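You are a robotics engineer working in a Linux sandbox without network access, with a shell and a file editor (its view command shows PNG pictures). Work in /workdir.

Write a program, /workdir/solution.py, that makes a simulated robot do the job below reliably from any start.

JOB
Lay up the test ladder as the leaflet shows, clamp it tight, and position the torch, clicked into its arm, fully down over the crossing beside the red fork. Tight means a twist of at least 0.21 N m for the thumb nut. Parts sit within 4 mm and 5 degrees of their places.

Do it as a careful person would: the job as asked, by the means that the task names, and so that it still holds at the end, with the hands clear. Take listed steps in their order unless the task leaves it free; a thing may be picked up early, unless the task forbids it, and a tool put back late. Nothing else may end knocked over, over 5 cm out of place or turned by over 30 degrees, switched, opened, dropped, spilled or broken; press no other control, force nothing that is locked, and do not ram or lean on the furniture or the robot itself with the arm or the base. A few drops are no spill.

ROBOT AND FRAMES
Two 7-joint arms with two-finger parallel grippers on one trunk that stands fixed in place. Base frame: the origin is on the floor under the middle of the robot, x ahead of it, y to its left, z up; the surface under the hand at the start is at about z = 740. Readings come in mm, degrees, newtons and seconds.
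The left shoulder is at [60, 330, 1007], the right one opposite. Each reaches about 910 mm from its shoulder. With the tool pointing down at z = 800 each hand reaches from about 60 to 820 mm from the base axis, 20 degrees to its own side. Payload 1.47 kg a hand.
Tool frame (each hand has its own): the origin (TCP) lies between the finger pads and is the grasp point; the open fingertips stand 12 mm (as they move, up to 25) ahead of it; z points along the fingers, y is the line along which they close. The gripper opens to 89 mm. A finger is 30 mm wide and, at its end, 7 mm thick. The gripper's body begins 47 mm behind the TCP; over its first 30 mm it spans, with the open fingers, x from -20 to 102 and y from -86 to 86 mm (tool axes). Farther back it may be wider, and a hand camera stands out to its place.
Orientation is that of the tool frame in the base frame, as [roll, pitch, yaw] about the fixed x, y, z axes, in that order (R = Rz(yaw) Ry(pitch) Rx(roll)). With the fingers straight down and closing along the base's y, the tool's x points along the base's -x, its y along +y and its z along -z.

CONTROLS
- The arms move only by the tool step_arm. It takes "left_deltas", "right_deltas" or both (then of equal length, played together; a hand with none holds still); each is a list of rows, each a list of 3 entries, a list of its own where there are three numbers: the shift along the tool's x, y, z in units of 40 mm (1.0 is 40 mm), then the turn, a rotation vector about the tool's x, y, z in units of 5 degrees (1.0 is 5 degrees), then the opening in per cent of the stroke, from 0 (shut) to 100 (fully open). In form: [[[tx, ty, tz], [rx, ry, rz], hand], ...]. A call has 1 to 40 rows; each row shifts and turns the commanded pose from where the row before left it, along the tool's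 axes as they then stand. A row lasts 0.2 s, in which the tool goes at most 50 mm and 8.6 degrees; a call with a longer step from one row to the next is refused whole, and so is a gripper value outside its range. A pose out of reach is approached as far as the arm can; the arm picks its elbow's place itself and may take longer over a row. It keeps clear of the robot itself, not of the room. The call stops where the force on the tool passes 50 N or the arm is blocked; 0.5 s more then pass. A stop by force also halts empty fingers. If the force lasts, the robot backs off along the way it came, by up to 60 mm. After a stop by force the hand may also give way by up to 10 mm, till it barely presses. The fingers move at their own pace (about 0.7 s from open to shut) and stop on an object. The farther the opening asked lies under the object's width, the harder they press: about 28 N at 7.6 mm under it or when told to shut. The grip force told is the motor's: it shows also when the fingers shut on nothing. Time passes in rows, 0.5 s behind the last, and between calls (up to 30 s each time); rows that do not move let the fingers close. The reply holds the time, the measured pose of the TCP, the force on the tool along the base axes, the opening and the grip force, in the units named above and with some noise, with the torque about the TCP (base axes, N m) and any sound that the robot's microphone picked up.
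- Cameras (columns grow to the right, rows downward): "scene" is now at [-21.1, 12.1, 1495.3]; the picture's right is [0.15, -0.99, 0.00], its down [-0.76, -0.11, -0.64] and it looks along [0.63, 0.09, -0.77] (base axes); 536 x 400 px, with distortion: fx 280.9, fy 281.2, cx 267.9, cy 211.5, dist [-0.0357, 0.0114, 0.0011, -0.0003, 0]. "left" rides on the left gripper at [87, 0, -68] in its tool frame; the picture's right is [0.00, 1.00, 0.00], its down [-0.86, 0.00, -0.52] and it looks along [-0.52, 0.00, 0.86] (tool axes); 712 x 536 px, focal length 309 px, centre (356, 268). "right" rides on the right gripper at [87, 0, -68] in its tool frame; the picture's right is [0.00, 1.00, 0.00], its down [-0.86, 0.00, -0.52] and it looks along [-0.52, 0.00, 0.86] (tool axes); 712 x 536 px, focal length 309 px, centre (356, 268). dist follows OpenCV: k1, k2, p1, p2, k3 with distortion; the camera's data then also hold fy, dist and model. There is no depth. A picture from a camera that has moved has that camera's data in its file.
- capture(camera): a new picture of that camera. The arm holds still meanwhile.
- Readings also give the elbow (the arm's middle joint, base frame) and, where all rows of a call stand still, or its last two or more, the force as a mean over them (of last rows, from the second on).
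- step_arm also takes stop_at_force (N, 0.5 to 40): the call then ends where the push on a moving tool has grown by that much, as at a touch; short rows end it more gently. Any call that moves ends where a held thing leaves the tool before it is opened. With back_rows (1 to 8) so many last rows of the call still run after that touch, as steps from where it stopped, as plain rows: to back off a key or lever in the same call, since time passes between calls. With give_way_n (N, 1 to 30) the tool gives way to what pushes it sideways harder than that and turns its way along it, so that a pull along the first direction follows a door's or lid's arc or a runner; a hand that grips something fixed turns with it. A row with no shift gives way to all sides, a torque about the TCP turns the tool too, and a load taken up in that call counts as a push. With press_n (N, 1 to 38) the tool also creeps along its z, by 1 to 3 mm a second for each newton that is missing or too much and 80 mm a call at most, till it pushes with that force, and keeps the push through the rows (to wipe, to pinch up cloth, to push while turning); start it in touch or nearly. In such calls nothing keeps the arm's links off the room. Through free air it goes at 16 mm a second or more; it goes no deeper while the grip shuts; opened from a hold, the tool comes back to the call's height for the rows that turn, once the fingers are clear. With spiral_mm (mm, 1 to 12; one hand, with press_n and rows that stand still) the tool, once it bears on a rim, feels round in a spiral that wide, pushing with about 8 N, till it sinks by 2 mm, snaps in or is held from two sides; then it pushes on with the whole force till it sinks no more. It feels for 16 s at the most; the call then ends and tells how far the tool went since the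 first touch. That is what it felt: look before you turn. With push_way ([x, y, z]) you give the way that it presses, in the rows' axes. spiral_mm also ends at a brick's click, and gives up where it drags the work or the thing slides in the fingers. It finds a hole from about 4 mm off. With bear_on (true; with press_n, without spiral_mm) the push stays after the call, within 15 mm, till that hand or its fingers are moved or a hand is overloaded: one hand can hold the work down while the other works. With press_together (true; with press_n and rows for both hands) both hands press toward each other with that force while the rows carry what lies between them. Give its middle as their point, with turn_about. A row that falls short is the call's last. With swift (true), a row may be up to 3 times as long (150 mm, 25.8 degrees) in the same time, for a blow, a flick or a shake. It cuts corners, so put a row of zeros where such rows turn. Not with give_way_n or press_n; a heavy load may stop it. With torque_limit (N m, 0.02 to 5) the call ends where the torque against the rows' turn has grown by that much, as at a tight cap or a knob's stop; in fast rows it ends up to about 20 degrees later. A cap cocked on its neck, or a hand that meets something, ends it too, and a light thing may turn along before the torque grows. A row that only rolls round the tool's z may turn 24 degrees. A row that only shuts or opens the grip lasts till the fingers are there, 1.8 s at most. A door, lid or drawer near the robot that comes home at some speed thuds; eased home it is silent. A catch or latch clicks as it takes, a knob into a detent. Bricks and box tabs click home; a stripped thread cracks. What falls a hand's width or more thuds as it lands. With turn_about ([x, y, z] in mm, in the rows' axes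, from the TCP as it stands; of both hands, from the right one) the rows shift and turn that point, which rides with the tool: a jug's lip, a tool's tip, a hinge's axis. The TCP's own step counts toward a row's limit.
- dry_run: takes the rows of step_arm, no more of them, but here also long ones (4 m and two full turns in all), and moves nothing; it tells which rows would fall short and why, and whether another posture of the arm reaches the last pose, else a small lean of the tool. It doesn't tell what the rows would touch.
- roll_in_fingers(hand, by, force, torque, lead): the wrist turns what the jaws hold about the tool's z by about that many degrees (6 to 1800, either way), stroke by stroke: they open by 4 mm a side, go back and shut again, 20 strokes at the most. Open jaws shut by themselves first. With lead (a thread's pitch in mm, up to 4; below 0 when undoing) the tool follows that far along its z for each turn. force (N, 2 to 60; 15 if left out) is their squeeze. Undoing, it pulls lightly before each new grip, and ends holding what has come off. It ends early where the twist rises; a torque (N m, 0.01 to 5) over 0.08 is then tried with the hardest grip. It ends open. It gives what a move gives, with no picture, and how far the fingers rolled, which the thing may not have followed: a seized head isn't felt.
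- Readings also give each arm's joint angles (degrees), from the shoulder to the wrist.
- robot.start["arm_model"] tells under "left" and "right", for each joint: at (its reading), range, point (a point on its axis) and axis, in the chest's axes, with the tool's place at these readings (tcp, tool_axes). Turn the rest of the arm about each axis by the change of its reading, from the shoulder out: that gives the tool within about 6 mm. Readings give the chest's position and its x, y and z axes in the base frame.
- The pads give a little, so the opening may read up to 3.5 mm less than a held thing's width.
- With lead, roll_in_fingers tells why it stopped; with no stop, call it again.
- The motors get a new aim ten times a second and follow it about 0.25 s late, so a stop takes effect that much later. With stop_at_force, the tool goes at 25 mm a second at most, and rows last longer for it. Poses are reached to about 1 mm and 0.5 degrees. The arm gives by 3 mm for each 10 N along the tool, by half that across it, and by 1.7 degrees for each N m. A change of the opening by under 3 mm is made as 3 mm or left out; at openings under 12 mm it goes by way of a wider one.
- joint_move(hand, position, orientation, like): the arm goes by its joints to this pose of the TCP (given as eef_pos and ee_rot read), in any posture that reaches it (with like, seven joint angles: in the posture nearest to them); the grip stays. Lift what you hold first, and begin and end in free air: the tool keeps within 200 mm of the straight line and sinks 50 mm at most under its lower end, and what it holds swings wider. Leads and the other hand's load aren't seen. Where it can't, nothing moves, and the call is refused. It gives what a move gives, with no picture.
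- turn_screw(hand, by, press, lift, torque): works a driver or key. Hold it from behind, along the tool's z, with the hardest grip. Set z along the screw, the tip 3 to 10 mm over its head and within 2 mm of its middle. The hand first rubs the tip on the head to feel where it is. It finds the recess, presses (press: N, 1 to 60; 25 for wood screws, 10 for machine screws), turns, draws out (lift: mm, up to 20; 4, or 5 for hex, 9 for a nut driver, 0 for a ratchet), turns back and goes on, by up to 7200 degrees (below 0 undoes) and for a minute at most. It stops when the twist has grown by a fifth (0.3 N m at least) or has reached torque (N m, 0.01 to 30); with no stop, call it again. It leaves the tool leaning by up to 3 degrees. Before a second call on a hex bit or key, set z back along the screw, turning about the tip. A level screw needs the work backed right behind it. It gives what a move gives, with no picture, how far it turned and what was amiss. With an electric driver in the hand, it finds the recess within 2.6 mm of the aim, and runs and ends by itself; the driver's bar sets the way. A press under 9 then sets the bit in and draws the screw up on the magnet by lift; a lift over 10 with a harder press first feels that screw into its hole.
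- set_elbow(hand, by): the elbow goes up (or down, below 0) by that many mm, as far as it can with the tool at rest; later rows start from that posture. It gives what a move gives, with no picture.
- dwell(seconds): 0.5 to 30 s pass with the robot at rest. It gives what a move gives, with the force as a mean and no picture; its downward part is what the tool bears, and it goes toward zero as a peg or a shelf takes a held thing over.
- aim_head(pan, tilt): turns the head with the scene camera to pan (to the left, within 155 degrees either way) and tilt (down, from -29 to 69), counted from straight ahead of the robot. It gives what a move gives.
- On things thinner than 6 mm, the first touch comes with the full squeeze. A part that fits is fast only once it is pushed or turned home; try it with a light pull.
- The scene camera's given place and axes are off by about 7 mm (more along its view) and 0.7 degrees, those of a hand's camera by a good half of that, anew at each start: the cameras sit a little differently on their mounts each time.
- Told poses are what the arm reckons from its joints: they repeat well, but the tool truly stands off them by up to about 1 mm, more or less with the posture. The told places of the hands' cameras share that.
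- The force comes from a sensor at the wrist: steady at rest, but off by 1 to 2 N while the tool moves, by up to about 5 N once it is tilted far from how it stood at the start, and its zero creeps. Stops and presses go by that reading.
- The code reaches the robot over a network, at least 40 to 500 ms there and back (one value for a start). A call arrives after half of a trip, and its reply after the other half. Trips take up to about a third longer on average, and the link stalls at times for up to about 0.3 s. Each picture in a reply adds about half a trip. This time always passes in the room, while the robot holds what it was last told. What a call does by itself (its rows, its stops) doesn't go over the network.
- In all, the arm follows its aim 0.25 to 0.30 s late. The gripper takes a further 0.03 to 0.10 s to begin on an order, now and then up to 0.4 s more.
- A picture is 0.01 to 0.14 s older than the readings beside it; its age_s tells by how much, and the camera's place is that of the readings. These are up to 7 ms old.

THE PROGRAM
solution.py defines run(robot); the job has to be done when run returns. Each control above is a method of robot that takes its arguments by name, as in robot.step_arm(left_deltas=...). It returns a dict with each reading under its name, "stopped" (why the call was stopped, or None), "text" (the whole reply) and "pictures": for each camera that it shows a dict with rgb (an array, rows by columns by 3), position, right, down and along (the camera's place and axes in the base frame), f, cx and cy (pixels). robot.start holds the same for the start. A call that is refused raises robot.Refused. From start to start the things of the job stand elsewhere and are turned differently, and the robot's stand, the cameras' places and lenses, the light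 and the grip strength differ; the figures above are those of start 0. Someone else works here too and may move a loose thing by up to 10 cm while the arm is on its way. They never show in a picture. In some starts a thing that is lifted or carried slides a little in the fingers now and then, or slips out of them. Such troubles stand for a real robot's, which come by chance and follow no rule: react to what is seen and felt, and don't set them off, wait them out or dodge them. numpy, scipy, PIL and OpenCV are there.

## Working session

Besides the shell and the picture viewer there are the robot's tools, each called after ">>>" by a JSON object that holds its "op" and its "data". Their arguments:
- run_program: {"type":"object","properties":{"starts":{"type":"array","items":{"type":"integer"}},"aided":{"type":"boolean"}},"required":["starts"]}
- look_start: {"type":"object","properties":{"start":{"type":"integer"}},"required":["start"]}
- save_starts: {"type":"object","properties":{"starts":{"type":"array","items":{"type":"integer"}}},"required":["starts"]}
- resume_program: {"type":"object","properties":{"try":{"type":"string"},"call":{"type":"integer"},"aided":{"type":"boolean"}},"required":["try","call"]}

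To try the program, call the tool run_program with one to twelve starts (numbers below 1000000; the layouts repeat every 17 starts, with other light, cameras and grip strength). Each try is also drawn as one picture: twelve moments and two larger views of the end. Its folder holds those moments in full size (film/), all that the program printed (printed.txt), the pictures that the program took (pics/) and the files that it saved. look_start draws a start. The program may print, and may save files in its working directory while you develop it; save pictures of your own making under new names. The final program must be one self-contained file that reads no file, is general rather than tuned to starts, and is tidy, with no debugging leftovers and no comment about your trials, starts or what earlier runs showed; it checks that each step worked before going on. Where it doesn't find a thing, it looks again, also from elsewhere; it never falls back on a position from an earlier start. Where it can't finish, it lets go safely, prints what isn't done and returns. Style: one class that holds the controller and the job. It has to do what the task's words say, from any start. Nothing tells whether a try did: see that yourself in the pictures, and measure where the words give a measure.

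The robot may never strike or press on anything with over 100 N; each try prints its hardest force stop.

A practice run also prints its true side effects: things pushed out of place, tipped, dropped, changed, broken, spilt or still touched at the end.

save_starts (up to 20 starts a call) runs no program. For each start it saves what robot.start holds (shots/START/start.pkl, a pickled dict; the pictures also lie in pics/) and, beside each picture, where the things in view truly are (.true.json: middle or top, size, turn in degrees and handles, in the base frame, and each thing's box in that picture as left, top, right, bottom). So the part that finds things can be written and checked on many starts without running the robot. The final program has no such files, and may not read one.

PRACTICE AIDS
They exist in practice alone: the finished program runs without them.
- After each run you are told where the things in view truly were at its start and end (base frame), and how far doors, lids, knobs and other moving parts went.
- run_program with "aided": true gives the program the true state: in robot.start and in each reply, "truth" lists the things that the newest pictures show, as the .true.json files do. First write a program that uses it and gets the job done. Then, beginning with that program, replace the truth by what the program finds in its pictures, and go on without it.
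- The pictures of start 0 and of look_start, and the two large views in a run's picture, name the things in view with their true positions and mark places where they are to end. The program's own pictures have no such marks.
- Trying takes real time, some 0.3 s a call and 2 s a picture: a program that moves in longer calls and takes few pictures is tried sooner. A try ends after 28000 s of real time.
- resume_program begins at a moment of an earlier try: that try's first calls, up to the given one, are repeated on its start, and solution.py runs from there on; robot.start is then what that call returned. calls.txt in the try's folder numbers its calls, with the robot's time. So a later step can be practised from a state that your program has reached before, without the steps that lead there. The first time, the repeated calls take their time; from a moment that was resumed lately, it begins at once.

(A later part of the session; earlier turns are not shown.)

```bash
cd /workdir; cat src/c_move.py src/d_look.py
```

```text
# ---------------------------------------------------------------- the robot at work

def explore(start, end, passable):
    """Stops from start to end, found by growing a tree of passable legs from each; None if the trees never meet."""
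    chance, ends, trees = np.random.default_rng(0), np.array([start, end]), ([[start]], [[end]])
    turns = [*ends[:, :3, :3], *((swing(pose[:3, 2], -Z) @ pose)[:3, :3] for pose in ends)]

    def nearest(tree, pose):
        tips = np.array([way[-1] for way in tree])
        return tree[np.argmin(np.linalg.norm((tips - pose) * (50, 50, 50, 1), axis=(1, 2)))]

    for attempt in range(900):
        tree, target = trees[attempt % 2], np.eye(4)
        target[:3, 3] = chance.uniform(ends[:, :3, 3].min(0) - (220, 150, 0),
                                       ends[:, :3, 3].max(0) + (80, 150, 90 + attempt / 2))
        target[:3, :3] = turns[chance.integers(4)]
        way = nearest(tree, target)
        stop, reach = way[-1].copy(), chance.choice((25, 50, 100))
        stop[:3, 3] += reach * unit(target[:3, 3] - stop[:3, 3] if chance.random() < 0.7 else chance.normal(size=3) + Z)
        stop = stop @ turn(turn_vector(np.linalg.inv(stop) @ target), chance.choice((0, 0, 0.25, 1)))
        if passable(way[-1], stop):
            tree.append(way + [stop])
            other = nearest(trees[1 - attempt % 2], stop)
            if passable(stop, other[-1]):
                stops, kept = (tree[-1] + other[::-1])[::-1 if attempt % 2 else 1], [0]
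                while kept[-1] < len(stops) - 1:
                    farther = range(len(stops) - 1, kept[-1] + 1, -1)
                    kept.append(next((k for k in farther if passable(stops[kept[-1]], stops[k])), kept[-1] + 1))
                return [stops[k] for k in kept[1:]]
    return None


class LadderJob:
    """The controller of both arms and the job that they do."""

    def __init__(self, robot):
        self.robot, self.readings = robot, robot.start
        chest = np.array(robot.start["chest position"])
        self.shoulders = {hand: chest + robot.start["arm_model"][hand]["point"][0] for hand in HANDS}
        self.aims = {hand: self.told_pose(hand) for hand in HANDS}
        self.gaps = {hand: STROKE for hand in HANDS}
        self.jig = {hand: np.eye(4) for hand in HANDS}
        self.mounts = {hand: np.eye(4) for hand in HANDS}
        self.balances = {hand: np.zeros(3) for hand in HANDS}
        self.hands, self.parked, self.parts = list(HANDS), set(), []
        self.fixtures, self.stand = fixture_solids(), stand_solids(0, 0)
        self.setting, self.sunk, self.clicked = np.zeros(2), 0.0, False
        self.clues, self.evidence, self.tight, self.inspected = [], [], [], None
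        self.begun = self.doubted = False
        self.leaflet = leaflet_solids(shift(195, 75, BENCH), 330)
        self.skins, self.failures, self.load, self.patience = {}, [], None, MOST_SETBACKS

    # ------------------------------------------------------------ moving

    def call(self, control, **arguments):
        self.readings = getattr(self.robot, control)(**arguments)
        self.clicked |= "snap" in str(self.readings.get("heard"))
        return self.readings["stopped"]

    def told_pose(self, hand):
        """The tool's pose in the base frame."""
        pose = shift(*self.readings[hand + "_eef_pos"])
        pose[:3, :3] = Rotation.from_euler("xyz", self.readings[hand + "_ee_rot"], degrees=True).as_matrix()
        return pose

    def pose(self, hand):
        return np.linalg.inv(self.jig[hand]) @ self.told_pose(hand)

    def aim(self, hand):
        return np.linalg.inv(self.jig[hand]) @ self.aims[hand]

    def down(self, hand):
        """The way down, in the tool's axes."""
        return (-Z @ self.aim(hand)[:3, :3]).tolist()

    def gap(self, hand):
        return self.readings[hand + "_finger_gap"]

    def shoulder(self, hand):
        return apply(np.linalg.inv(self.jig[hand]), self.shoulders[hand])

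    def wrist_angle(self, hand):
        """The last joint's angle, counted about the way back along the tool."""
        model = self.robot.start["arm_model"][hand]
        return -self.readings[hand + "_joint angles"][6] * np.sign(np.dot(model["axis"][6], model["tool_axes"][2]))

    def posture(self, hand, poses):
        """How an arm with its elbow up would stand at these poses, and how near it is to its limits."""
        shoulder = self.shoulder(hand)
        across, along = poses[..., :3, 0], poses[..., :3, 2]
        forearm = behind = poses[..., :3, 3] - 247 * along - shoulder
        for _ in range(4):
            out = unit(forearm - dot(forearm, along)[..., None] * along)
            wrist = behind - 76 * out
            span = np.linalg.norm(wrist, axis=-1, keepdims=True)
            line = wrist / span
            up = unit(Z - line * line[..., 2:])
            bend = np.arccos(np.clip((span ** 2 + 351.2 ** 2 - 297.7 ** 2) / (702.4 * span), -1, 1)) + np.radians(12.75)
            forearm = np.cos(bend) * line - np.sin(bend) * up
        span, elbow = span[..., 0], wrist - 351.2 * forearm
        back, free = -dot(elbow[..., :2], unit(wrist[..., :2])), FENCE - shoulder[1]
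        roll = np.degrees(np.arctan2(dot(np.cross(across, out), along), dot(out, across)))
        twist, pitch = angle_between(np.cross(forearm, along), np.cross(up, line)), angle_between(forearm, along)
        strain = np.max([ramp(span, 600, 646), ramp(span, 290, 220), ramp(abs(roll), 120, 166),
                         ramp(twist, 60, 110), ramp(pitch, 30, 12), ramp(pitch, 130, 160),
                         ramp(back, free - 160, free - 90)], 0)
        return Record(strain=strain, roll=roll, wrist=wrist + shoulder, forearm=forearm)

    def leg(self, hand, start, end, roll, step=38.0):
        """Poses from start to end that keep the last joint, now at `roll`, within its range; and its last angle."""
        lean = swing(start[:3, 2], end[:3, 2])
        spin = turn_vector(np.linalg.inv(lean @ start) @ end)[2]
        wanted = float(self.posture(hand, end).roll)
        if abs(wanted - roll + spin) > 200:
            spin -= 360 * np.sign(wanted - roll + spin)
        lean, shoulder = turn_vector(lean), self.shoulder(hand)[:2]
        track = np.linspace(start[:3, 3], end[:3, 3], 40)
        if np.linalg.norm(end[:2, 3] - start[:2, 3]) > 150:
            radii = np.linspace(*(np.linalg.norm(pose[:2, 3] - shoulder) for pose in (start, end)), 40)
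            track[:, :2] = shoulder + unit(track[:, :2] - shoulder) * radii[:, None]
        marks = np.concatenate([[0], np.cumsum(np.linalg.norm(np.diff(track, axis=0), axis=1) + 1e-9)])
        count = int(np.ceil(max(marks[-1] / step, np.hypot(np.linalg.norm(lean), spin) / 6.6, 1)))
        shares = np.arange(1, count + 1)[:, None] / count
        shares = (shares + shares ** 2 * (3 - 2 * shares)) / 2
        poses = np.tile(np.eye(4), (count, 1, 1))
        poses[:, :3, :3] = (Rotation.from_rotvec(shares * lean, degrees=True).as_matrix() @ start[:3, :3]
                            @ Rotation.from_rotvec(shares * spin * Z, degrees=True).as_matrix())
        poses[:, :3, 3] = np.column_stack([np.interp(shares[:, 0] * marks[-1], marks, line) for line in track.T])
        return poses, wanted

    def path(self, hand, start, stops, step=38.0):
        roll, poses = float(self.posture(hand, start).roll), []
        if np.allclose(start, self.aim(hand), atol=0.01):
            roll += 360 * round((self.wrist_angle(hand) - roll) / 360)
        for stop in stops:
            leg, roll = self.leg(hand, start, stop, roll, step)
            poses, start = poses + list(leg), stop
        return np.array(poses)

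    def rows(self, hand, poses):
        steps = np.linalg.inv([self.aim(hand), *poses[:-1]]) @ poses
        opening = float(np.clip(100 * self.gaps[hand] / STROKE, 0, 100))
        return [[(step[:3, 3] / 40).tolist(), (spin / 5).tolist(), opening]
                for step, spin in zip(steps, turn_vector(steps))]

    def play(self, hand, poses, **options):
        """Run the tool through these poses; tells why it stopped, if it did."""
        self.parked.discard(hand)
        rows, stopped = self.rows(hand, poses), None
        while rows and not stopped:
            stopped, rows = self.call("step_arm", **{hand + "_deltas": rows[:40]}, **options), rows[40:]
        self.aims[hand] = self.told_pose(hand) if stopped else self.jig[hand] @ poses[-1]
        return stopped

    def settle(self, hand):
        """In free air, take the tool's pose for its aim if the two have come apart; tells by how much they had."""
        miss = np.linalg.inv(self.aims[hand]) @ self.told_pose(hand)
        miss = max(np.linalg.norm(miss[:3, 3]), 1.6 * np.linalg.norm(turn_vector(miss)))
        if miss > 1.6:
            self.aims[hand] = self.told_pose(hand)
        return miss

    def move(self, hand, *stops, step=38.0):
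        """Go through free air."""
        stopped = self.play(hand, np.array([*self.path(hand, self.aim(hand), stops, step), stops[-1]]))
        if stopped:
            raise RuntimeError(f"the {hand} hand was stopped: {stopped}")
        if self.settle(hand) > 8:
            raise RuntimeError(f"the {hand} hand fell short of its goal")

    def raise_elbow(self, hand):
        """Undo the twist that the shoulder gathers from move to move."""
        if abs(self.readings[hand + "_joint angles"][2]) > 30:
            self.call("set_elbow", hand=hand, by=150)
            self.aims[hand] = self.told_pose(hand)

    def feel(self, hand, goal, force=4.5):
        """Go slowly toward the goal till something is touched; tells how far short of it the tool stands."""
        short = np.inf
        for step in (4.0, 2.0, 2.0):
            stopped = self.play(hand, self.path(hand, self.aim(hand), [goal], step), stop_at_force=force)
            if stopped and "as much as was asked" not in stopped:
                raise RuntimeError(f"the {hand} hand was stopped: {stopped}")
            before, short = short, float(np.linalg.norm(self.pose(hand)[:3, 3] - goal[:3, 3]))
            if not stopped or short < 2.5 or short > before - 3:
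                break
        return short

    def spiral(self, hand):
        """Push straight down and feel round for a hole or a stud."""
        self.play(hand, np.array([self.aim(hand)] * 4), press_n=9, push_way=self.down(hand), spiral_mm=5)
        self.aims[hand] = self.told_pose(hand)

    def steer(self, hand, goal):
        """Bring a tool that drags something over the goal, aiming past it by what friction holds it back."""
        for _ in range(5):
            miss = (goal - self.pose(hand))[:2, 3]
            if 0.7 < np.linalg.norm(miss) < 12:
                self.play(hand, np.array([shift(*0.8 * miss, 0) @ self.aim(hand)] * 2))

    def set_gap(self, hand, gap):
        self.gaps[hand] = gap
        self.play(hand, np.array([self.aim(hand)] * 2))

    # ------------------------------------------------------------ keeping clear

    def loose_solids(self, *left_out):
        return [solid for part in self.parts if not any(part is other for other in left_out)
                for solid in placed(part.pose, part.kind.solids)]

    def world(self, *left_out):
        """All known solids but those of the parts left out. A torch that is missing may stand in its holder or ring."""
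        solids = self.fixtures + self.stand + self.leaflet + self.loose_solids(*left_out)
        if self.missing(TORCH) and not (self.load and self.load.kind is TORCH):
            solids += placed(IN_HOLDER, TORCH.solids)
            solids += placed(ring_pose(*self.setting, self.sunk), TORCH.solids) if self.begun else []
        return bundle(solids)

    def hand_points(self, gap):
        gap = round(gap)
        if gap not in self.skins:
            self.skins[gap] = np.concatenate(
                [skin(finger_solids(gap), 4), skin(linkage_solids(gap), 8), skin(HAND_BODY, 14)])
        return self.skins[gap]

    def hand_corners(self, gap):
        return np.concatenate([solid.corners for solid in finger_solids(gap) + linkage_solids(gap) + HAND_BODY])

    def rooms(self, hand, poses, points, world, enough=15.0):
        """Pose by pose, the clearance of these points of the tool and of the wrist."""
        arm = self.posture(hand, poses)
        for pose, wrist, forearm in zip(poses, arm.wrist, arm.forearm):
            balls = np.array([apply(pose, -220 * Z), apply(pose, -255 * Z),
                              wrist, wrist - 70 * forearm, wrist - 140 * forearm])
            yield min(clearance(apply(pose, points), world, enough), clearance(balls, world, 55 + enough) - 55)

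    def clear(self, hand, poses, points, world, needed):
        rooms = self.rooms(hand, poses, points, world, max(np.max(needed) + 1, 3))
        return all(room >= need for room, need in zip(rooms, np.broadcast_to(needed, len(poses))))

    def route(self, hand, start, end, gap, world, load=None):
        """The stops of a clear way between two poses, roomy if can be; or None."""
        return first_of(self.passage(hand, start, end, gap, world, load, growth)
                        for growth in (0.12 if load else 0.07, 0.05))

    def passage(self, hand, start, end, gap, world, load, growth):
        """A low way whose clearance grows at this rate with the distance from its ends. A load stays over the bench."""
        ends, points, margin, front = np.array([start, end]), self.hand_points(gap), 12.0, -np.inf
        if load:
            points = np.concatenate([points, apply(load.held, load.kind.points)])
            margin, front = 14 + 0.07 * load.kind.half, min(*ends[:, 0, 3], -140) - 3
        at_ends = np.array(list(self.rooms(hand, ends, points, world, margin)))
        allowed = max(0.999, self.posture(hand, start).strain + 0.01)

        def passable(*stops):
            poses = self.path(hand, stops[0], stops[1:], 18.0)
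            distances = np.linalg.norm(poses[:, None, :3, 3] - ends[:, :3, 3], axis=2)
            needed = np.minimum((at_ends - 1.5 + growth * distances).min(1), margin)
            return (poses[:, 0, 3].min() > front and self.posture(hand, poses).strain.max() <= allowed
                    and self.clear(hand, poses, points, world, needed))

        if not load and passable(start, end):
            return [end]
        detours = product((30, 60, 100, 140, 190), (0, 60, 130), (0, 70), (0, 70))
        for rise, pull, *backs in sorted(detours, key=lambda detour: np.dot(detour, (1, 0.4, 1.5, 1.5))):
            first, last = (pose @ shift(0, 0, -back) for pose, back in zip(ends, backs))
            high = [first.copy(), last.copy()]
            for stop in high:
                stop[:2, 3] += pull * unit((self.shoulder(hand) - stop[:3, 3])[:2])
                stop[0, 3], stop[2, 3] = max(stop[0, 3], front + 3), max(first[2, 3], last[2, 3]) + rise
            stops = [first] * bool(backs[0]) + high + [last] * bool(backs[1]) + [end]
            if passable(start, *stops):
                return stops
        return explore(start, end, passable)

    def in_reach(self, hand, stops):
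        poses = self.path(hand, self.aim(hand), stops)
        poses = poses[np.unique(np.linspace(0, len(poses) - 1, 40).round().astype(int))]
        return "every row is in reach" in self.robot.dry_run(**{hand + "_deltas": self.rows(hand, poses)})

    def way_to(self, hand, goal):
        """A clear way for the hand and what it holds that the arm can follow, or None."""
        stops = self.route(hand, self.aim(hand), goal, max(self.gap(hand), self.gaps[hand]), self.world(), self.load)
        return stops if stops and self.in_reach(hand, stops) else None

    def travel(self, hand, goal, onward):
        """Go to the goal, from where the tool is to go on to the pose `onward`."""
        self.park(other_hand(hand))
        stops = self.way_to(hand, goal)
        if stops is None:
            self.failures.append((hand, onward))
            raise RuntimeError(f"the {hand} hand has no clear way")
        self.move(hand, *stops)
        self.raise_elbow(hand)

    def park(self, hand):
        """Take an idle hand up and aside, out of the other's way."""
        if hand in self.parked:
            return
        side, shoulder = (1 if hand == "left" else -1), self.shoulder(hand)
        heading = side * max(12.0, np.degrees(np.arctan2(620 - side * shoulder[1], -shoulder[0])))
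        goal = shift(*shoulder[:2], 1060) @ turn(Z, heading) @ shift(410, 0, 0) @ turn(Z, 100 * side) @ turn(Y, 180)
        self.gaps[hand] = STROKE if self.gaps[hand] == 0 else self.gaps[hand]
        stops = self.route(hand, self.aim(hand), goal, self.gaps[hand], self.world())
        self.move(hand, *(stops or [shift(0, 0, 80) @ self.aim(hand), goal]))
        self.raise_elbow(hand)
        self.parked.add(hand)

    # ------------------------------------------------------------ looking

    def look(self, hand):
        view = make_view(self.robot.capture(camera=hand)["pictures"][hand])
        view.hand, view.gap, view.tool = hand, self.gap(hand), self.told_pose(hand)
        return self.prepare(view)

    def prepare(self, view):
        """Give a view its calibrated pose, what the fixtures would look like in it, and its colour balance."""
        to_jig = np.linalg.inv(self.jig[view.hand])
        view.pose = to_jig @ view.told @ self.mounts[view.hand]
        hand = placed(to_jig @ view.tool, finger_solids(view.gap) + linkage_solids(view.gap) + HAND_BODY[:1])
        depth, tint = render(view, self.fixtures + self.stand + self.leaflet + hand)
        view.depth, view.tint = view.bare = cv2.erode(depth, np.ones((3, 3))), tint
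        view.maps = {}
        balance = colour_balance(view)
        view.balance = self.balances[view.hand] = self.balances[view.hand] if balance is None else balance
        return view

    def viewpoints(self, hand, target, distance, direction=-Z, insist=1.0, apart_from=(), showing=(), roll=None):
        """Tool poses from which the hand's camera sees the target, the handiest first.

        The camera should look along `direction`, from another side than the places in `apart_from`, and have the
        points in `showing` in its picture, clear of the fingers.
        """
        here = self.aim(hand)
        turns = np.array([here[:3, :3], *LOOKING_TURNS])[:, None]
        rays = np.array([unit(np.array([-np.tan(back), np.tan(side), 1]))
                         for back, side in product(np.radians([4, 18, 32]), np.radians([0, -22, 22]))])
        sights = np.einsum("tsij,sj->tsi", turns, rays)
        poses = np.tile(np.eye(4), (*sights.shape[:2], 1, 1))
        poses[..., :3, :3], poses[..., :3, 3] = turns, target - distance * sights - turns @ CAMERA
        poses, sights = poses.reshape(-1, 4, 4), sights.reshape(-1, 3)
        arm = self.posture(hand, poses)
        costs = (insist * angle_between(sights, direction) + 0.25 * angle_between(poses[:, :3, 2], -Z) + 30 * arm.strain
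                 + 0.04 * np.linalg.norm(poses[:, :3, 3] - here[:3, 3], axis=1)
                 + np.tile(np.abs(rays[:, 1]), len(turns)) * 12)
        if roll is None:
            costs += 0.1 * abs(arm.roll - self.wrist_angle(hand)) + 0.15 * angle_between(poses[:, :3, 2], here[:3, 2])
        else:
            costs += 0.6 * abs(arm.roll - roll)
        for camera in apart_from:
            costs += 3 * np.maximum(0, 30 - angle_between(sights, target - camera))
        for point in showing:
            seen = (np.einsum("pi,pij->pj", point - poses[:, :3, 3], poses[:, :3, :3]) - CAMERA) @ CAMERA_AXES.T
            right, down = np.abs(seen[:, 0]) / np.abs(seen[:, 2]), seen[:, 1] / np.abs(seen[:, 2])
            costs += 35 * ((right > 1.02) | (down < -0.75) | (down > 0.03 + 0.6 * np.maximum(0, right - 0.35)))
        world, points = self.world(), self.hand_points(max(self.gap(hand), self.gaps[hand]))
        sighted = [part for part in self.parts if np.linalg.norm((part.pose[:3, 3] - target)[:2]) < 30]
        walls = bundle(self.fixtures + self.stand + self.leaflet + self.loose_solids(*sighted))
        for k in np.argsort(costs):
            if arm.strain[k] < 0.9 and poses[k, 2, 3] > 840 and self.clear(hand, poses[k:k + 1], points, world, 14) \
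                    and clearance(target - np.outer(np.arange(25, distance, 6), sights[k]), walls, 5) > 2:
                yield poses[k]

    def look_at(self, hand, target, distance, **wishes):
        """Take a picture of the target; None if this hand cannot."""
        self.park(other_hand(hand))
        for pose in islice(self.viewpoints(hand, np.asarray(target, float), distance, **wishes), 6):
            stops = self.way_to(hand, pose)
            if stops:
                self.move(hand, *stops)
                self.raise_elbow(hand)
                return self.look(hand)
        return None

    def nearest_hands(self, point):
        return sorted(self.hands, key=lambda hand: np.linalg.norm(point - self.shoulder(hand)))

    # ------------------------------------------------------------ the jig and the cameras

    def calibrate(self, hand, views, reaches):
        """Fit the jig's pose and the camera's mount to the plate, the rail and the holes; tells how well they fit."""
        landmarks = [([PLATE_SOLID], "plate", 9, 0.5), ([RAIL_SOLID], "rail", 9, 0.5)]
        landmarks += [(placed(hole, [rod(5.5, (-0.1, 0))]), "hole", 3, 1.0) for hole in HOLES]
        jig = self.jig[hand]
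        centre = shift(0, 0, PLATE)
        spread = np.array([30, 30, 2, 0.15, 0.15, 5, 4, 4, 4, 0.4, 0.4, 0.4])

        def settle(values):
            self.jig[hand] = jig @ centre @ shift(*values[:3]) @ turn(values[3:6]) @ np.linalg.inv(centre)
            self.mounts[hand] = shift(*values[6:9]) @ turn(values[9:])
            for view in views:
                view.pose = np.linalg.inv(self.jig[hand]) @ view.told @ self.mounts[hand]

        def misfits(values):
            settle(values)
            misses = [weight * edges.strength * dot(project(view, edges.points)[0] - edges.pixels, edges.normals)
                      for view, edges, weight in found]
            return np.concatenate(misses + [2 * values / spread])

        values = np.concatenate([np.zeros(6), self.mounts[hand][:3, 3], turn_vector(self.mounts[hand])])
        for reach in reaches:
            found = [(view, find_edges(view, solids, colour, reach, spacing), weight)
                     for view in map(self.prepare, views) for solids, colour, spacing, weight in landmarks]
            values = least_squares(misfits, values, loss="soft_l1", f_scale=reach / 6, x_scale=spread, max_nfev=12).x
            settle(values)
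        for view in views:
            self.prepare(view)
        return support([edges for _, edges, _ in found])

    def find_jig(self):
        pictures = self.robot.start["pictures"]
        for attempt in range(len(SEARCH_PLACES) + 1):
            views = {name: make_view(picture) for name, picture in pictures.items()}
            for score, pose in sorted((match_jig(view) for view in views.values()), key=lambda match: -match[0]):
                for hand in sorted(HANDS, key=lambda hand: np.linalg.norm(views[hand].told[:2, 3] - pose[:2, 3])):
                    view = views[hand]
                    view.hand, view.gap, view.tool = hand, self.gap(hand), self.told_pose(hand)
                    self.jig[hand], self.mounts[hand] = pose, np.eye(4)
                    if score > 0.35 and self.calibrate(hand, [view], (14, 9, 5, 3)) > 0.55:
                        self.jig[other_hand(hand)], self.mounts[other_hand(hand)] = self.jig[hand], np.eye(4)
                        return
            if attempt < len(SEARCH_PLACES):
                pictures = self.look_around(*SEARCH_PLACES[attempt])
        raise RuntimeError("the jig was not found")

    def look_around(self, left, right, pan):
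        """Pictures of all cameras, with the hands held high at these places across the robot."""
        for hand, across in zip(HANDS, (left, right)):
            self.jig[hand] = np.eye(4)
            self.move(hand, shift(380, across, 1100) @ turn(Z, 60 if hand == "left" else -60) @ turn(Y, 180))
        self.call("aim_head", pan=pan, tilt=52)
        return {name: self.robot.capture(camera=name)["pictures"][name] for name in ("scene", *HANDS)}

    def calibrate_hands(self):
        """Let each hand that reaches the jig look at it from all round; returns the pictures."""
        centre, views = np.array([-29.0, 0.0, PLATE]), []
        self.hands = [hand for hand in self.nearest_hands(centre)
                      if np.linalg.norm((centre - self.shoulder(hand))[:2]) < 800]
        for hand in self.hands[::-1]:
            side, own = np.sign(self.wrist_angle(hand)), []
            for roll, lean in ((130, 20), (65, 0), (0, 20), (-65, 0), (-130, 20)):
                direction = turn(Z, 1.4 * roll)[:3, :3] @ turn(Y, lean)[:3, :3] @ -Z
                view = self.look_at(hand, centre, 235, direction=direction, insist=0.3, roll=side * roll,
                                    apart_from=[view.pose[:3, 3] for view in own[-1:]])
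                own += [view] if view else []
            if len(own) < 3 or self.calibrate(hand, own, (14, 8, 4, 3)) < 0.6:
                self.hands.remove(hand)
            else:
                views += own
        if not self.hands:
            raise RuntimeError("no hand could measure the jig")
        return views
```

```bash
cd /workdir; cat src/e_survey.py src/f_find.py src/f_track.py src/g_plan.py
```

```text
    def survey(self, places, earlier=()):
        """Look at each place from two sides other than those of the earlier views; returns all the views."""
        views = list(earlier)
        for place in sorted(np.array(places, float), key=lambda place: self.hands.index(self.nearest_hands(place)[0])):
            cameras, count = [view.pose[:3, 3] for view in best_views(earlier, place, 2)], len(views)
            for hand in np.repeat(self.nearest_hands(place), 2).tolist():
                view = len(views) < count + 2 and self.look_at(hand, place, 230, insist=0.6, apart_from=cameras)
                if view:
                    views.append(view)
                    cameras.append(view.pose[:3, 3])
        return views

    def look_across(self, hand, part, tool):
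        """A near picture of a part along the line on which the tool closes, to go with the one from the tool."""
        centre, across = part.pose[:3, 3], unit(tool[:3, 1] * (1, 1, 0))
        across *= np.copysign(0.7, dot(across, centre - self.shoulder(hand)))
        return self.look_at(hand, centre, 150 + part.kind.half / 2, direction=across - Z, insist=0.8,
                            apart_from=[apply(tool, CAMERA - HOVER * Z)],
                            showing=apply(part.pose, spine(part.kind, (-part.kind.half, part.kind.half))))

    # ------------------------------------------------------------ finding the parts

    def find_leaflet(self, views):
        guess, self.leaflet = self.leaflet, []
        score, pose = match_leaflet([self.prepare(view) for view in views])
        self.leaflet = leaflet_solids(pose, 226) if score > 20 else guess
        for view in views:
            self.prepare(view)

    def cover(self, views, *left_out):
        """Note in the views what the known parts hide, but for those left out."""
        for view in views:
            view.depth, view.tint = view.bare
            hide_behind(view, self.loose_solids(*left_out))
        return views

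    def measure(self, views, guesses, *left_out):
        """The part that fits the views best, starting from guesses of its kind and pose."""
        kind, pose = guesses[0]
        sights = apply(pose, spine(kind, kind.half * np.array([0.6, -0.6] if kind.half > 50 else [0])))
        chosen = zip_longest(*(best_views(views, point, 5 - len(sights)) for point in sights))
        views = list({id(view): view for view in chain(*chosen) if view}.values())
        if not views:
            return Record(kind=kind, pose=pose, seat=None, score=0.0)
        ground, others = bundle(self.fixtures), bundle(self.fixtures + self.stand + self.loose_solids(*left_out))

        def tried(kind, pose, reaches, count=None, **wishes):
            pose, score = fit(views[:count], kind, pose, reaches, **wishes)
            sunk = max(-clearance(apply(pose, kind.body), ground, 2), BENCH - apply(pose, kind.points)[:, 2].min())
            seat = seat_near(kind, pose, TOLERANCE)[0]
            afloat = clearance(apply(pose, kind.points), others, 15) if seat is None else 0
            score -= 0.05 * max(0, sunk - 1.5) + 0.02 * max(0, afloat - 1.5)
            score -= 0.25 * wrong_side_up(views[:count], pose) if kind is NUT else 0
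            return Record(kind=kind, pose=pose, seat=seat, score=score)

        def refined(kind, pose):
            if kind.half < 50 or kind is TORCH:
                return tried(kind, pose, (4, 2.5, 1.5, 1.5))
            pose, filled = slide(views, kind, fit(views, kind, pose, (5, 3))[0])
            part = tried(kind, fit(views, kind, pose, (12, 8, 5), LENGTHWISE)[0], (4, 3, 2, 1.5))
            part.score *= ramp(filled, 0.3, 0.8)
            return part

        rough = sorted((tried(kind, pose, (10, 7, 4), 4) for kind, pose in guesses), key=lambda part: -part.score)
        best = max((refined(part.kind, part.pose) for part in rough[:4]), key=lambda part: part.score)
        tidy = [(best.kind, *found) for found in tidy_poses(best.kind, best.pose)]
        if len(guesses) == 1 and misplacement(kind, pose, best.pose) > 2:
            tidy += [(kind, *found) for found in tidy_poses(kind, pose)]
        for kind, pose, spread in tidy:
            part = tried(kind, pose, (4, 2.5, 1.5, 1.5), spread=spread)
            part.score += 0.1 if len(views) > 1 else 0.2
            best = max(best, part, key=lambda part: part.score)
        best.score *= 1.0 if len(views) > 1 else 0.8
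        return best

    def missing(self, kind):
        return sum(count for other, count in STOCK if other is kind) - sum(part.kind is kind for part in self.parts)

    def candidates(self, views, colour, lift):
        """Fits of the missing parts wherever the views show this colour this high over the ground."""
        kinds = [kind for kind, _ in STOCK if kind.colour == colour and self.missing(kind)]
        if not kinds:
            return []
        ground, wanted = ground_plan(lift), sum(map(self.missing, kinds))
        plan = colour_plan(views, colour, ground)
        if colour == "brass":
            guesses = [[(kind, shift(*ground[cell] - 8 * Z) @ pose) for kind in (PIN, NUT) for pose in kind.likely]
                       for cell in blob_peaks(plan, 2 * wanted + 2)]
        else:
            guesses = [[(kinds[0], shift(*ground[cell]) @ turn(Z, heading) @ pose) for pose in kinds[0].likely]
                       for cell, heading in footprint_peaks(plan, kinds[0], 2 * wanted + 2)]
        if colour == "red":
            guesses += [[(TORCH, pose)] for pose in (IN_HOLDER, ring_pose(*self.setting, self.sunk))]
        guesses += [[(kind, seat)] for kind in kinds for seat in self.free_seats(kind) if self.begun and lift < 10]
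        parts = sorted((self.measure(views, group) for group in guesses), key=lambda part: -part.score)
        if parts and parts[0].kind.half > 50 and 0.25 < parts[0].score < 0.65:
            propped = [(parts[0].kind, raised(rise, parts[0].pose) @ turn(Z, roll) @ turn(X, pitch))
                       for rise, roll, pitch in product((0, 12), both_ways(40), both_ways(8))]
            parts.append(self.measure(views, propped))
        return parts

    def detect(self, views):
        """Add to the known parts those missing ones that these views show, the surest first."""
        self.cover(views)
        for lift, needed in ((8, 0.65), (17, 0.6), (30, 0.6), (8, 0.5)):
            for colour in ("red", "blue", "rust", "dark", "silver", "brass"):
                for part in sorted(self.candidates(views, colour, lift), key=lambda part: -part.score):
                    if (part.score > needed and self.missing(part.kind)
                            and all(overlap(part, other) < 0.4 for other in self.parts)):
                        self.parts.append(part)
                        for view in views:
                            hide_behind(view, placed(part.pose, part.kind.solids))

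    def measure_ring(self, views):
        """Note how the stand is set, by where the views show its ring; False if they don't."""
        believed, self.stand = ring_pose(*self.setting, self.sunk), self.stand[:-1]
        views = self.cover([self.prepare(view) for view in best_views(views, believed[:3, 3] + 5 * Z)])
        for offsets in ([(0, 0, 0)], product((-40, -20, 0, 20, 40), (-40, -20, 0, 20, 40), (0, -25))):
            fits = [fit(views, RING, shift(*offset) @ believed, (10, 6, 3, 2, 1.5), (15, 15, 8, 0.1, 0.1, 0.1))
                    for offset in offsets if len(views) > 1]
            pose, score = max(fits, key=lambda found: found[1], default=(believed, 0))
            if score > 0.5:
                break
        pose = pose if score > 0.5 else believed
        self.note_stand(stand_setting(pose[:3, 3]), RING_UP - pose[2, 3])
        for view in views:
            self.prepare(view)
        return score > 0.5

    def forget(self, part):
        self.parts = [other for other in self.parts if other is not part]

    def lose(self, part):
        """Count a part as missing; its place is a clue for the search."""
        self.forget(part)
        self.clues.append(part.pose[:3, 3])

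    def confirm(self, part, views):
        """Measure a part anew. It is lost if the views, above all the last, don't show it at its place or seat."""
        views = self.cover([view for view in views if view], part)
        found = self.measure(views, [(part.kind, part.pose)], part)
        edges = find_edges(views[-1], placed(found.pose, part.kind.shown), part.kind.colour, 5, 3, 4.0)
        unseated = part.seat is not None and found.seat is not part.seat
        if found.score < 0.5 or unseated or (len(edges.borne) > 15 and support([edges]) < 0.25):
            self.evidence = views if unseated and part.kind.half > 50 else self.evidence
            self.lose(part)
            return False
        part.pose, part.seat = found.pose, found.seat
        return True

    def complete(self):
        return not any(self.missing(kind) for kind, _ in STOCK)

    def review(self, views):
        """Look for missing parts. Loose ones that the views show well are measured anew, for they may have moved."""
        self.cover(views)
        for part in [part for part in self.parts if part.seat is None]:
            centre = part.pose[:3, 3]
            near = [view for view in best_views(views, centre) if np.linalg.norm(view.pose[:3, 3] - centre) < 320]
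            if len(near) > 1:
                self.confirm(part, near[::-1])
        self.clues = []
        self.detect(views)

    def search_near(self):
        """Look for missing parts where they were last known to be, minding views that showed one out of its seat."""
        clues, self.clues, views, self.evidence = self.clues, [], self.evidence, []
        for _ in range(2):
            if clues and not self.complete():
                views = self.survey(clues, views)
                self.review(views)

    def search_bench(self, kind):
        """Go over the bench, ever more closely, till all parts of this kind are found."""
        batches = [FURTHER_PLACES[k:k + 6] for k in range(0, len(FURTHER_PLACES), 6)]
        for places in (LADDER_PLACES, SURVEY_PLACES, *batches):
            self.review(self.survey(places))
            if not self.missing(kind):
                return
        self.patience -= MOST_SETBACKS // 4
        raise RuntimeError(f"a {kind.name} was not found")

    def inspect(self):
        """Check that all that was laid up still lies in its seat. The rungs hide the dark bar, but they rest on it."""
        views = self.survey(LADDER_PLACES)
        for part in [part for part in self.parts if part.seat is not None and part.kind is not SHORT_BAR]:
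            self.confirm(part, views)

    # ------------------------------------------------------------ planning

    def taboo(self, hand, tools):
        """What these tool poses cost for being like ones that have failed."""
        failed = sum((np.einsum("...ij,ij", tools[..., :3, :3], tool[:3, :3]) > 2.9)
                     & (np.linalg.norm(tools[..., :3, 3] - tool[:3, 3], axis=-1) < 15)
                     for failed_hand, tool in self.failures if failed_hand == hand)
        return np.where(failed > 2, np.inf, 30.0 * failed)

    def lift(self, kind, pose):
        """How far a part at this pose has to go straight up before it is free."""
        points = apply(pose, kind.points)
        seated = kind is NUT or over_ladder(points) or clearance(points, bundle(self.fixtures + self.stand)) < -4
        return kind.lift if seated else 8.0

    def stances(self, hand, kind, grips, pose, drops=(0,)):
        """For each grip, the tool's poses on a part at this pose, and what they cost before clearances are counted."""
        lift = self.lift(kind, pose)
        poses = np.concatenate([raised(drop, squared(kind, pose)) @ kind.symmetries for drop in drops])
        tools = poses[None] @ grips[:, None]
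        tilts = angle_between(tools[..., :3, 2], -Z)
        lowest = (tools[..., 2, :3] @ self.hand_corners(kind.gaps[-1]).T).min(-1) + tools[..., 2, 3]
        usable = (tilts < 68) & (lowest > BENCH - 0.6)
        at_part = tools[usable]
        arm = self.posture(hand, np.array([at_part, raised(lift, at_part), at_part @ shift(0, 0, -HOVER)]))
        strain = arm.strain.max(0)
        costs = np.full(tilts.shape, np.inf)
        costs[usable] = np.where(strain < 0.96, 30 * strain + 0.02 * abs(arm.roll[0] - self.wrist_angle(hand)), np.inf)
        costs += 0.2 * tilts + 0.6 * np.maximum(0, tilts - 45) + 1.5 * np.repeat(drops, len(kind.symmetries))
        return Record(hand=hand, kind=kind, tools=tools, costs=costs + self.taboo(hand, tools), lift=lift)

    def roomiest(self, stances, grip, world, placing):
        """The cheapest tool pose for this grip once clearances are counted, with the opening to use there; or None."""
        hand, kind, costs, best = stances.hand, stances.kind, stances.costs[grip], None
        snug = placing or (kind in BENT and stances.lift == kind.lift)
        gaps = (kind.width + 10, kind.width + 4.2) if snug and kind is not TORCH else kind.gaps
        for k in np.argsort(costs)[:28]:
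            if costs[k] >= (best.cost - 1 if best else np.inf):
                break
            tool = stances.tools[grip, k]
            lifted = np.array([raised(height, tool) for height in np.linspace(1.5, stances.lift, 3)])
            backed = raised(1.5, tool @ np.array([shift(0, 0, -back) for back in (0, 12, 28, HOVER)]))
            if not self.clear(hand, lifted, self.hand_points(kind.width), world, 0.7):
                continue
            for gap, extra, needed in zip(gaps, (0, 5), (1.0, -1.6 if snug else 1.0)):
                if self.clear(hand, backed, self.hand_points(gap), world, needed):
                    ease = clearance(apply(raised(5, tool), self.hand_points(gap)), world, 5)
                    cost = costs[k] + extra + 3 * (5 - ease)
                    if not best or cost < best.cost:
                        best = Record(cost=cost, tool=tool, gap=gap, lift=stances.lift)
                    if ease > 3.5:
                        break
        return best

    def plan(self, part, goal, final, hands=None, own=None):
        """The best hand and grip to bring a part to the goal in one go, or None. It may have grips of its `own`."""
        kind, world, options, best = part.kind, self.world(part), [], None
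        grips, grip_costs = (own or kind).grips, (own or kind).grip_costs
        for hand in hands or self.hands:
            picks = self.stances(hand, kind, grips, part.pose)
            puts = self.stances(hand, kind, grips, goal, kind.drops if final or kind in BENT else (0,))
            extra = grip_costs + 8 * (hand in self.parked)
            bounds = extra + picks.costs.min(1) + puts.costs.min(1)
            options += [(bound, extra[k], k, picks, puts) for k, bound in enumerate(bounds) if bound < np.inf]
        for bound, extra, k, picks, puts in sorted(options, key=lambda option: option[0]):
            if best and bound > best.cost - 8:
                break
            pick = self.roomiest(picks, k, world, False)
            put = pick and self.roomiest(puts, k, world, True)
            if put and (not best or extra + pick.cost + put.cost < best.cost):
                best = Record(cost=extra + pick.cost + put.cost, part=part, goal=goal, final=final, hand=picks.hand,
                              held=np.linalg.inv(grips[k]), pick=pick, put=put, own=own)
        return best

    def grip_cost(self, part, count=None):
        """The cost of the handiest grip on a part, if so many are tried; infinite if none has room."""
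        kind, world = part.kind, self.world(part)
        stances = [self.stances(hand, kind, kind.grips, part.pose) for hand in self.hands]
        options = [(cost, k, picks) for picks in stances for k, cost in enumerate(kind.grip_costs + picks.costs.min(1))]
        options = sorted(options, key=lambda option: option[0])[:count]
        return next((cost for cost, k, picks in options if self.roomiest(picks, k, world, False)), np.inf)

    def can_take(self, part):
        return self.grip_cost(part) < np.inf

    def waiting_places(self, part):
        """Free places on bench or slats for a part, with costs: open to above, in easy reach, away from the edge."""
        kind = part.kind
        world = bundle(self.fixtures[1:] + self.stand + stand_solids(*HOME_SETTING) + self.leaflet
                       + self.loose_solids(part))
        grid = np.array([*product(range(-172, 300, 16), range(-620, 621, 20), [BENCH]),
                         *product([-4], range(250, 405, 8), [SLATS])])
        tall = world.high[:, 2] > 830
        outside = np.maximum(np.maximum(world.low[tall] - grid[:, None], grid[:, None] - world.high[tall]), 0)[..., :2]
        costs = 0.4 * np.maximum(0, 130 - np.linalg.norm(outside, axis=2).min(1))
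        costs += 0.3 * np.maximum(0, -140 - grid[:, 0])
        costs += 0.02 * np.linalg.norm(grid - part.pose[:3, 3], axis=1)
        hands = self.nearest_hands(part.pose[:3, 3])
        for hand in hands[:1 if kind in BENT and np.linalg.norm(self.shoulder(hands[0])[:2]) < 680 else 2]:
            reach = np.linalg.norm((grid - self.shoulder(hand))[:, :2], axis=1)
            costs += 0.1 * np.maximum(0, reach - 620) + 0.3 * np.maximum(0, 340 - reach)
        places = [(-40, IN_HOLDER)] * (kind is TORCH)
        for rest in kind.rests:
            shape, found, steady = apply(rest, kind.points[::5]), [], kind is NUT and rest[2, 2] > 0.9
            quarter_turns = round(kind.rests[0][2, 2] - rest[2, 2])
            extra = 0.05 * angle_between(rest[:3, 2], part.pose[:3, 2]) + (0, 60, 400)[quarter_turns]
            for k in np.argsort(costs):
                racked = grid[k, 2] == SLATS and kind in BENT and abs(rest[0, 2]) > 0.99
                points = shape + grid[k] + 18 * Z * racked
                if points[:, 0].min() > BENCH_X[0] + (20 if steady else 40) and np.abs(points[:, 1]).max() < 640 \
                        and all(np.linalg.norm(grid[k] - place) > 90 for place in found) \
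                        and not over_ladder(points) and clearance(points, world, 18) > 17:
                    found.append(grid[k])
                    places.append((costs[k] + extra, shift(*grid[k]) @ rest))
                    if len(found) == (6 if rest[2, 2] > 0.9 else 2):
                        break
        places = [(cost, place) for cost, place in places if misplacement(kind, part.pose, place) > 15]
        return sorted(places, key=lambda option: option[0])

    def plan_aside(self, part, goals=(), own=None):
        """A way to set a part down so that it can go on to one of the goals, if any are given; or None.

        A nut that is merely turned nearer to upright counts as well, and so does one left on its head in the open.
        """
        if not (own or self.can_take(part)):
            return None
        origin, plans = part.pose, []
        for cost, place in self.waiting_places(part):
            if len(plans) == 2 or (plans and cost > plans[0].cost - 30):
                break
            plan = self.plan(part, place, False, own=own)
            if plan:
                part.pose = place
                onward = first_of(self.plan(part, goal, True) for goal in goals)
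                part.pose, righted = origin, part.kind is NUT and not -0.9 < place[2, 2] < origin[2, 2] + 0.25
                plan.cost += cost + (onward.cost if onward else 40)
                plans += [plan] * bool(onward or righted or not goals)
        return min(plans, key=lambda plan: plan.cost, default=None)

    def free_seats(self, kind):
        """Where parts of this kind still have to be put, the places farthest to the robot's side first."""
        middle = np.mean([self.shoulder(hand)[1] for hand in self.hands])
        seats = [raised(THREAD_LENGTH * (kind is NUT), seat) for other, seats in LAYERS if other is kind
                 for seat in seats if not any(part.seat is seat for part in self.parts)]
        return sorted(seats, key=lambda seat: -abs(seat[1, 3] - middle))

    def plan_seating(self, parts, seats):
        """A way to bring one of these parts straight to one of the seats, or None."""
        for seat in seats:
            plans = []
            for part in sorted(parts, key=lambda part: np.linalg.norm(part.pose[:3, 3] - seat[:3, 3])):
                others = self.loose_solids(part, *(other for other in self.parts if other.seat is not None))
                if not others or clearance(apply(seat, part.kind.points), bundle(others)) > 2:
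                    plans += filter(None, [self.plan(part, seat, True)])
                if plans and plans[-1].cost < 45:
                    break
            if plans:
                return min(plans, key=lambda plan: plan.cost)
        return None

    def astray(self, kind):
        """The parts that lie in the ladder's way while those of this kind are laid, the topmost first."""
        due = [other.name for other, _ in LAYERS]
        due = due[:due.index(kind.name) + 1 + (kind is LONG_BAR)]
        return sorted((part for part in self.parts if (part.seat is None or part.kind.name not in due)
                       and over_ladder(apply(part.pose, part.kind.points))), key=lambda part: -part.pose[2, 3])

    def next_plan(self, kind, astray, loose):
        """The next move of a part that is astray, or else of a loose one of this kind, toward its seat; or None."""
        seats = self.free_seats(kind)
        for parts, goals in ((astray, []), (loose, seats[:2])):
            plan = self.plan_seating([part for part in parts if part.kind is kind and self.can_take(part)], seats)
            plan = plan or first_of(self.plan_aside(part, goals) for part in parts)
            if plan:
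                return plan
        return None

    def improvise(self, part, hands):
        """Makeshift grips, or None: off the middle of a bent part, or by the fingers' very corners on a pin or nut."""
        kind, world, lift = part.kind, self.world(part), self.lift(part.kind, part.pose)
        if kind in BENT:
            places, sound = np.array([26, -26, 40, -40]), kind.grip_costs < SOUND
            return Record(grips=np.concatenate([along(kind, place) @ kind.grips[sound] for place in places]),
                          grip_costs=np.add.outer(abs(places), kind.grip_costs[sound]).ravel())
        base, points = squared(kind, part.pose), self.hand_points(kind.gaps[-1])
        low, high = np.unique(max(kind.solids, key=lambda solid: solid.corners[:, 0].max()).corners[:, 2])

        def grip(place, spin, lean, across, behind):
            return shift(0, 0, place) @ turn(Z, spin) @ turn(Y, lean) @ shift(across, 0, behind - fingertip(kind.width))

        def shortfall(values):
            tool, (place, _, _, across, behind) = base @ grip(*values), values
            if angle_between(tool[:3, 2], -Z) > 66:
                return 99.0
            poses = np.array([raised(lift, tool), *(tool @ shift(0, 0, -back) for back in (0, 20, HOVER))])
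            strain, hand = min((self.posture(hand, poses).strain.max() + min(1, self.taboo(hand, tool) / 70), hand)
                               for hand in hands)
            hold = min(15 - abs(across), behind, place - low + 1, high - place + 1)
            return 30 * max(0, strain - 0.9) - min(hold - 0.7, *self.rooms(hand, poses, points, world, 5))

        bounds, chance = np.array([(low, high), (0, 360), (0, 360), (-13, 13), (1.5, 8)]), np.random.default_rng(0)
        trials = chance.uniform(*bounds.T, (9000, 5))
        trials[:, 3:] = np.column_stack([chance.choice((-12, 0, 12), len(trials)), np.full(len(trials), 3)])
        trials = np.array(sorted(trials, key=shortfall)[:45]) + chance.normal(size=(45, 5)) * (0, 0, 0, 0.4, 0.4)
        best = min((differential_evolution(shortfall, bounds, init=group, maxiter=40, tol=0, polish=False, seed=0)
                    for group in (trials[:15], trials[15::2], trials[16::2])), key=lambda result: result.fun)
        return Record(grips=grip(*best.x)[None], grip_costs=np.zeros(1)) if best.fun < -1.05 else None

    def plan_pluck(self, part):
        """A way to get a part that no usual grip can take out into the open, or None."""
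        own = not self.can_take(part) and self.improvise(part, self.hands)
        return self.plan_aside(part, own=own) if own else None

    def nudges(self, part, anywhere):
        """Shifts along which a part can slide, to where it is easier to grip or else `anywhere`; the best first."""
        origin, world, present, found = part.pose, self.world(part), self.grip_cost(part, 16), []
        points = apply(raised(3, origin), part.kind.points)
        room = min(clearance(points, world), 0.5) - 1
        outward = unit(origin[:3, 3] - self.shoulder(self.nearest_hands(origin[:3, 3])[0]))
        for distance, heading in product((25, 45, 70, 95, 125), range(0, 360, 30)):
            way = turn(Z, heading)[:3, 0]
            x, y, _ = origin[:3, 3] + distance * way
            if x > BENCH_X[0] + 45 and abs(y) < 600 and ground_height(x, y) > points[:, 2].min() - 18 \
                    and all(cost > 0.1 * distance for cost, _ in found) \
                    and all(clearance(points + gone * way, world) > room for gone in range(5, distance + 1, 5)):
                part.pose = shift(*distance * way) @ origin
                cost = abs(way @ origin[:3, 2]) + 0.3 * way @ outward if anywhere else self.grip_cost(part, 16)
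                part.pose = origin
                found += [(cost + 0.1 * distance, distance * way)] * bool(cost < present - 10)
        return [way for _, way in sorted(found, key=lambda option: option[0])]

    def plan_nudge(self, part, gripping, anywhere=False):
        """A way to slide a part, held anywhere along it or else pressed on its top with the shut fingers; or None."""
        kind, world, options = part.kind, self.world(part), []
        if gripping and kind not in BENT:
            return None
        gap, tools = (kind.gaps[-1], towing_poses(part)) if gripping else (0, pressing_poses(part))
        fingers = self.hand_points(gap)
        for hand in self.hands:
            strain = self.posture(hand, tools).strain
            costs = (30 * strain + 0.5 * angle_between(tools[:, :3, 2], -Z) + self.taboo(hand, tools)
                     + 0.05 * np.linalg.norm(tools[:, :3, 3] - part.pose[:3, 3], axis=1))
            for k in np.flatnonzero((strain < 0.9) & (costs < 70)):
                backed = raised(1.5, tools[k]) @ [shift(0, 0, -back) for back in (0, 20, HOVER)]
                room = min(self.rooms(hand, backed, fingers, world, 5))
                options += [(costs[k] - 3 * room, hand, tools[k])] * bool(room > 1.5)
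        for way in self.nudges(part, anywhere) if options else ():
            for _, hand, tool in sorted(options, key=lambda option: option[0]):
                poses = raised(1.5, self.path(hand, tool, [shift(*way) @ tool], 5.0))
                if self.posture(hand, poses).strain.max() < 0.96 and self.clear(hand, poses, fingers, world, 1.5):
                    return Record(part=part, hand=hand, tool=tool, gap=gap, way=way)
        return None
```

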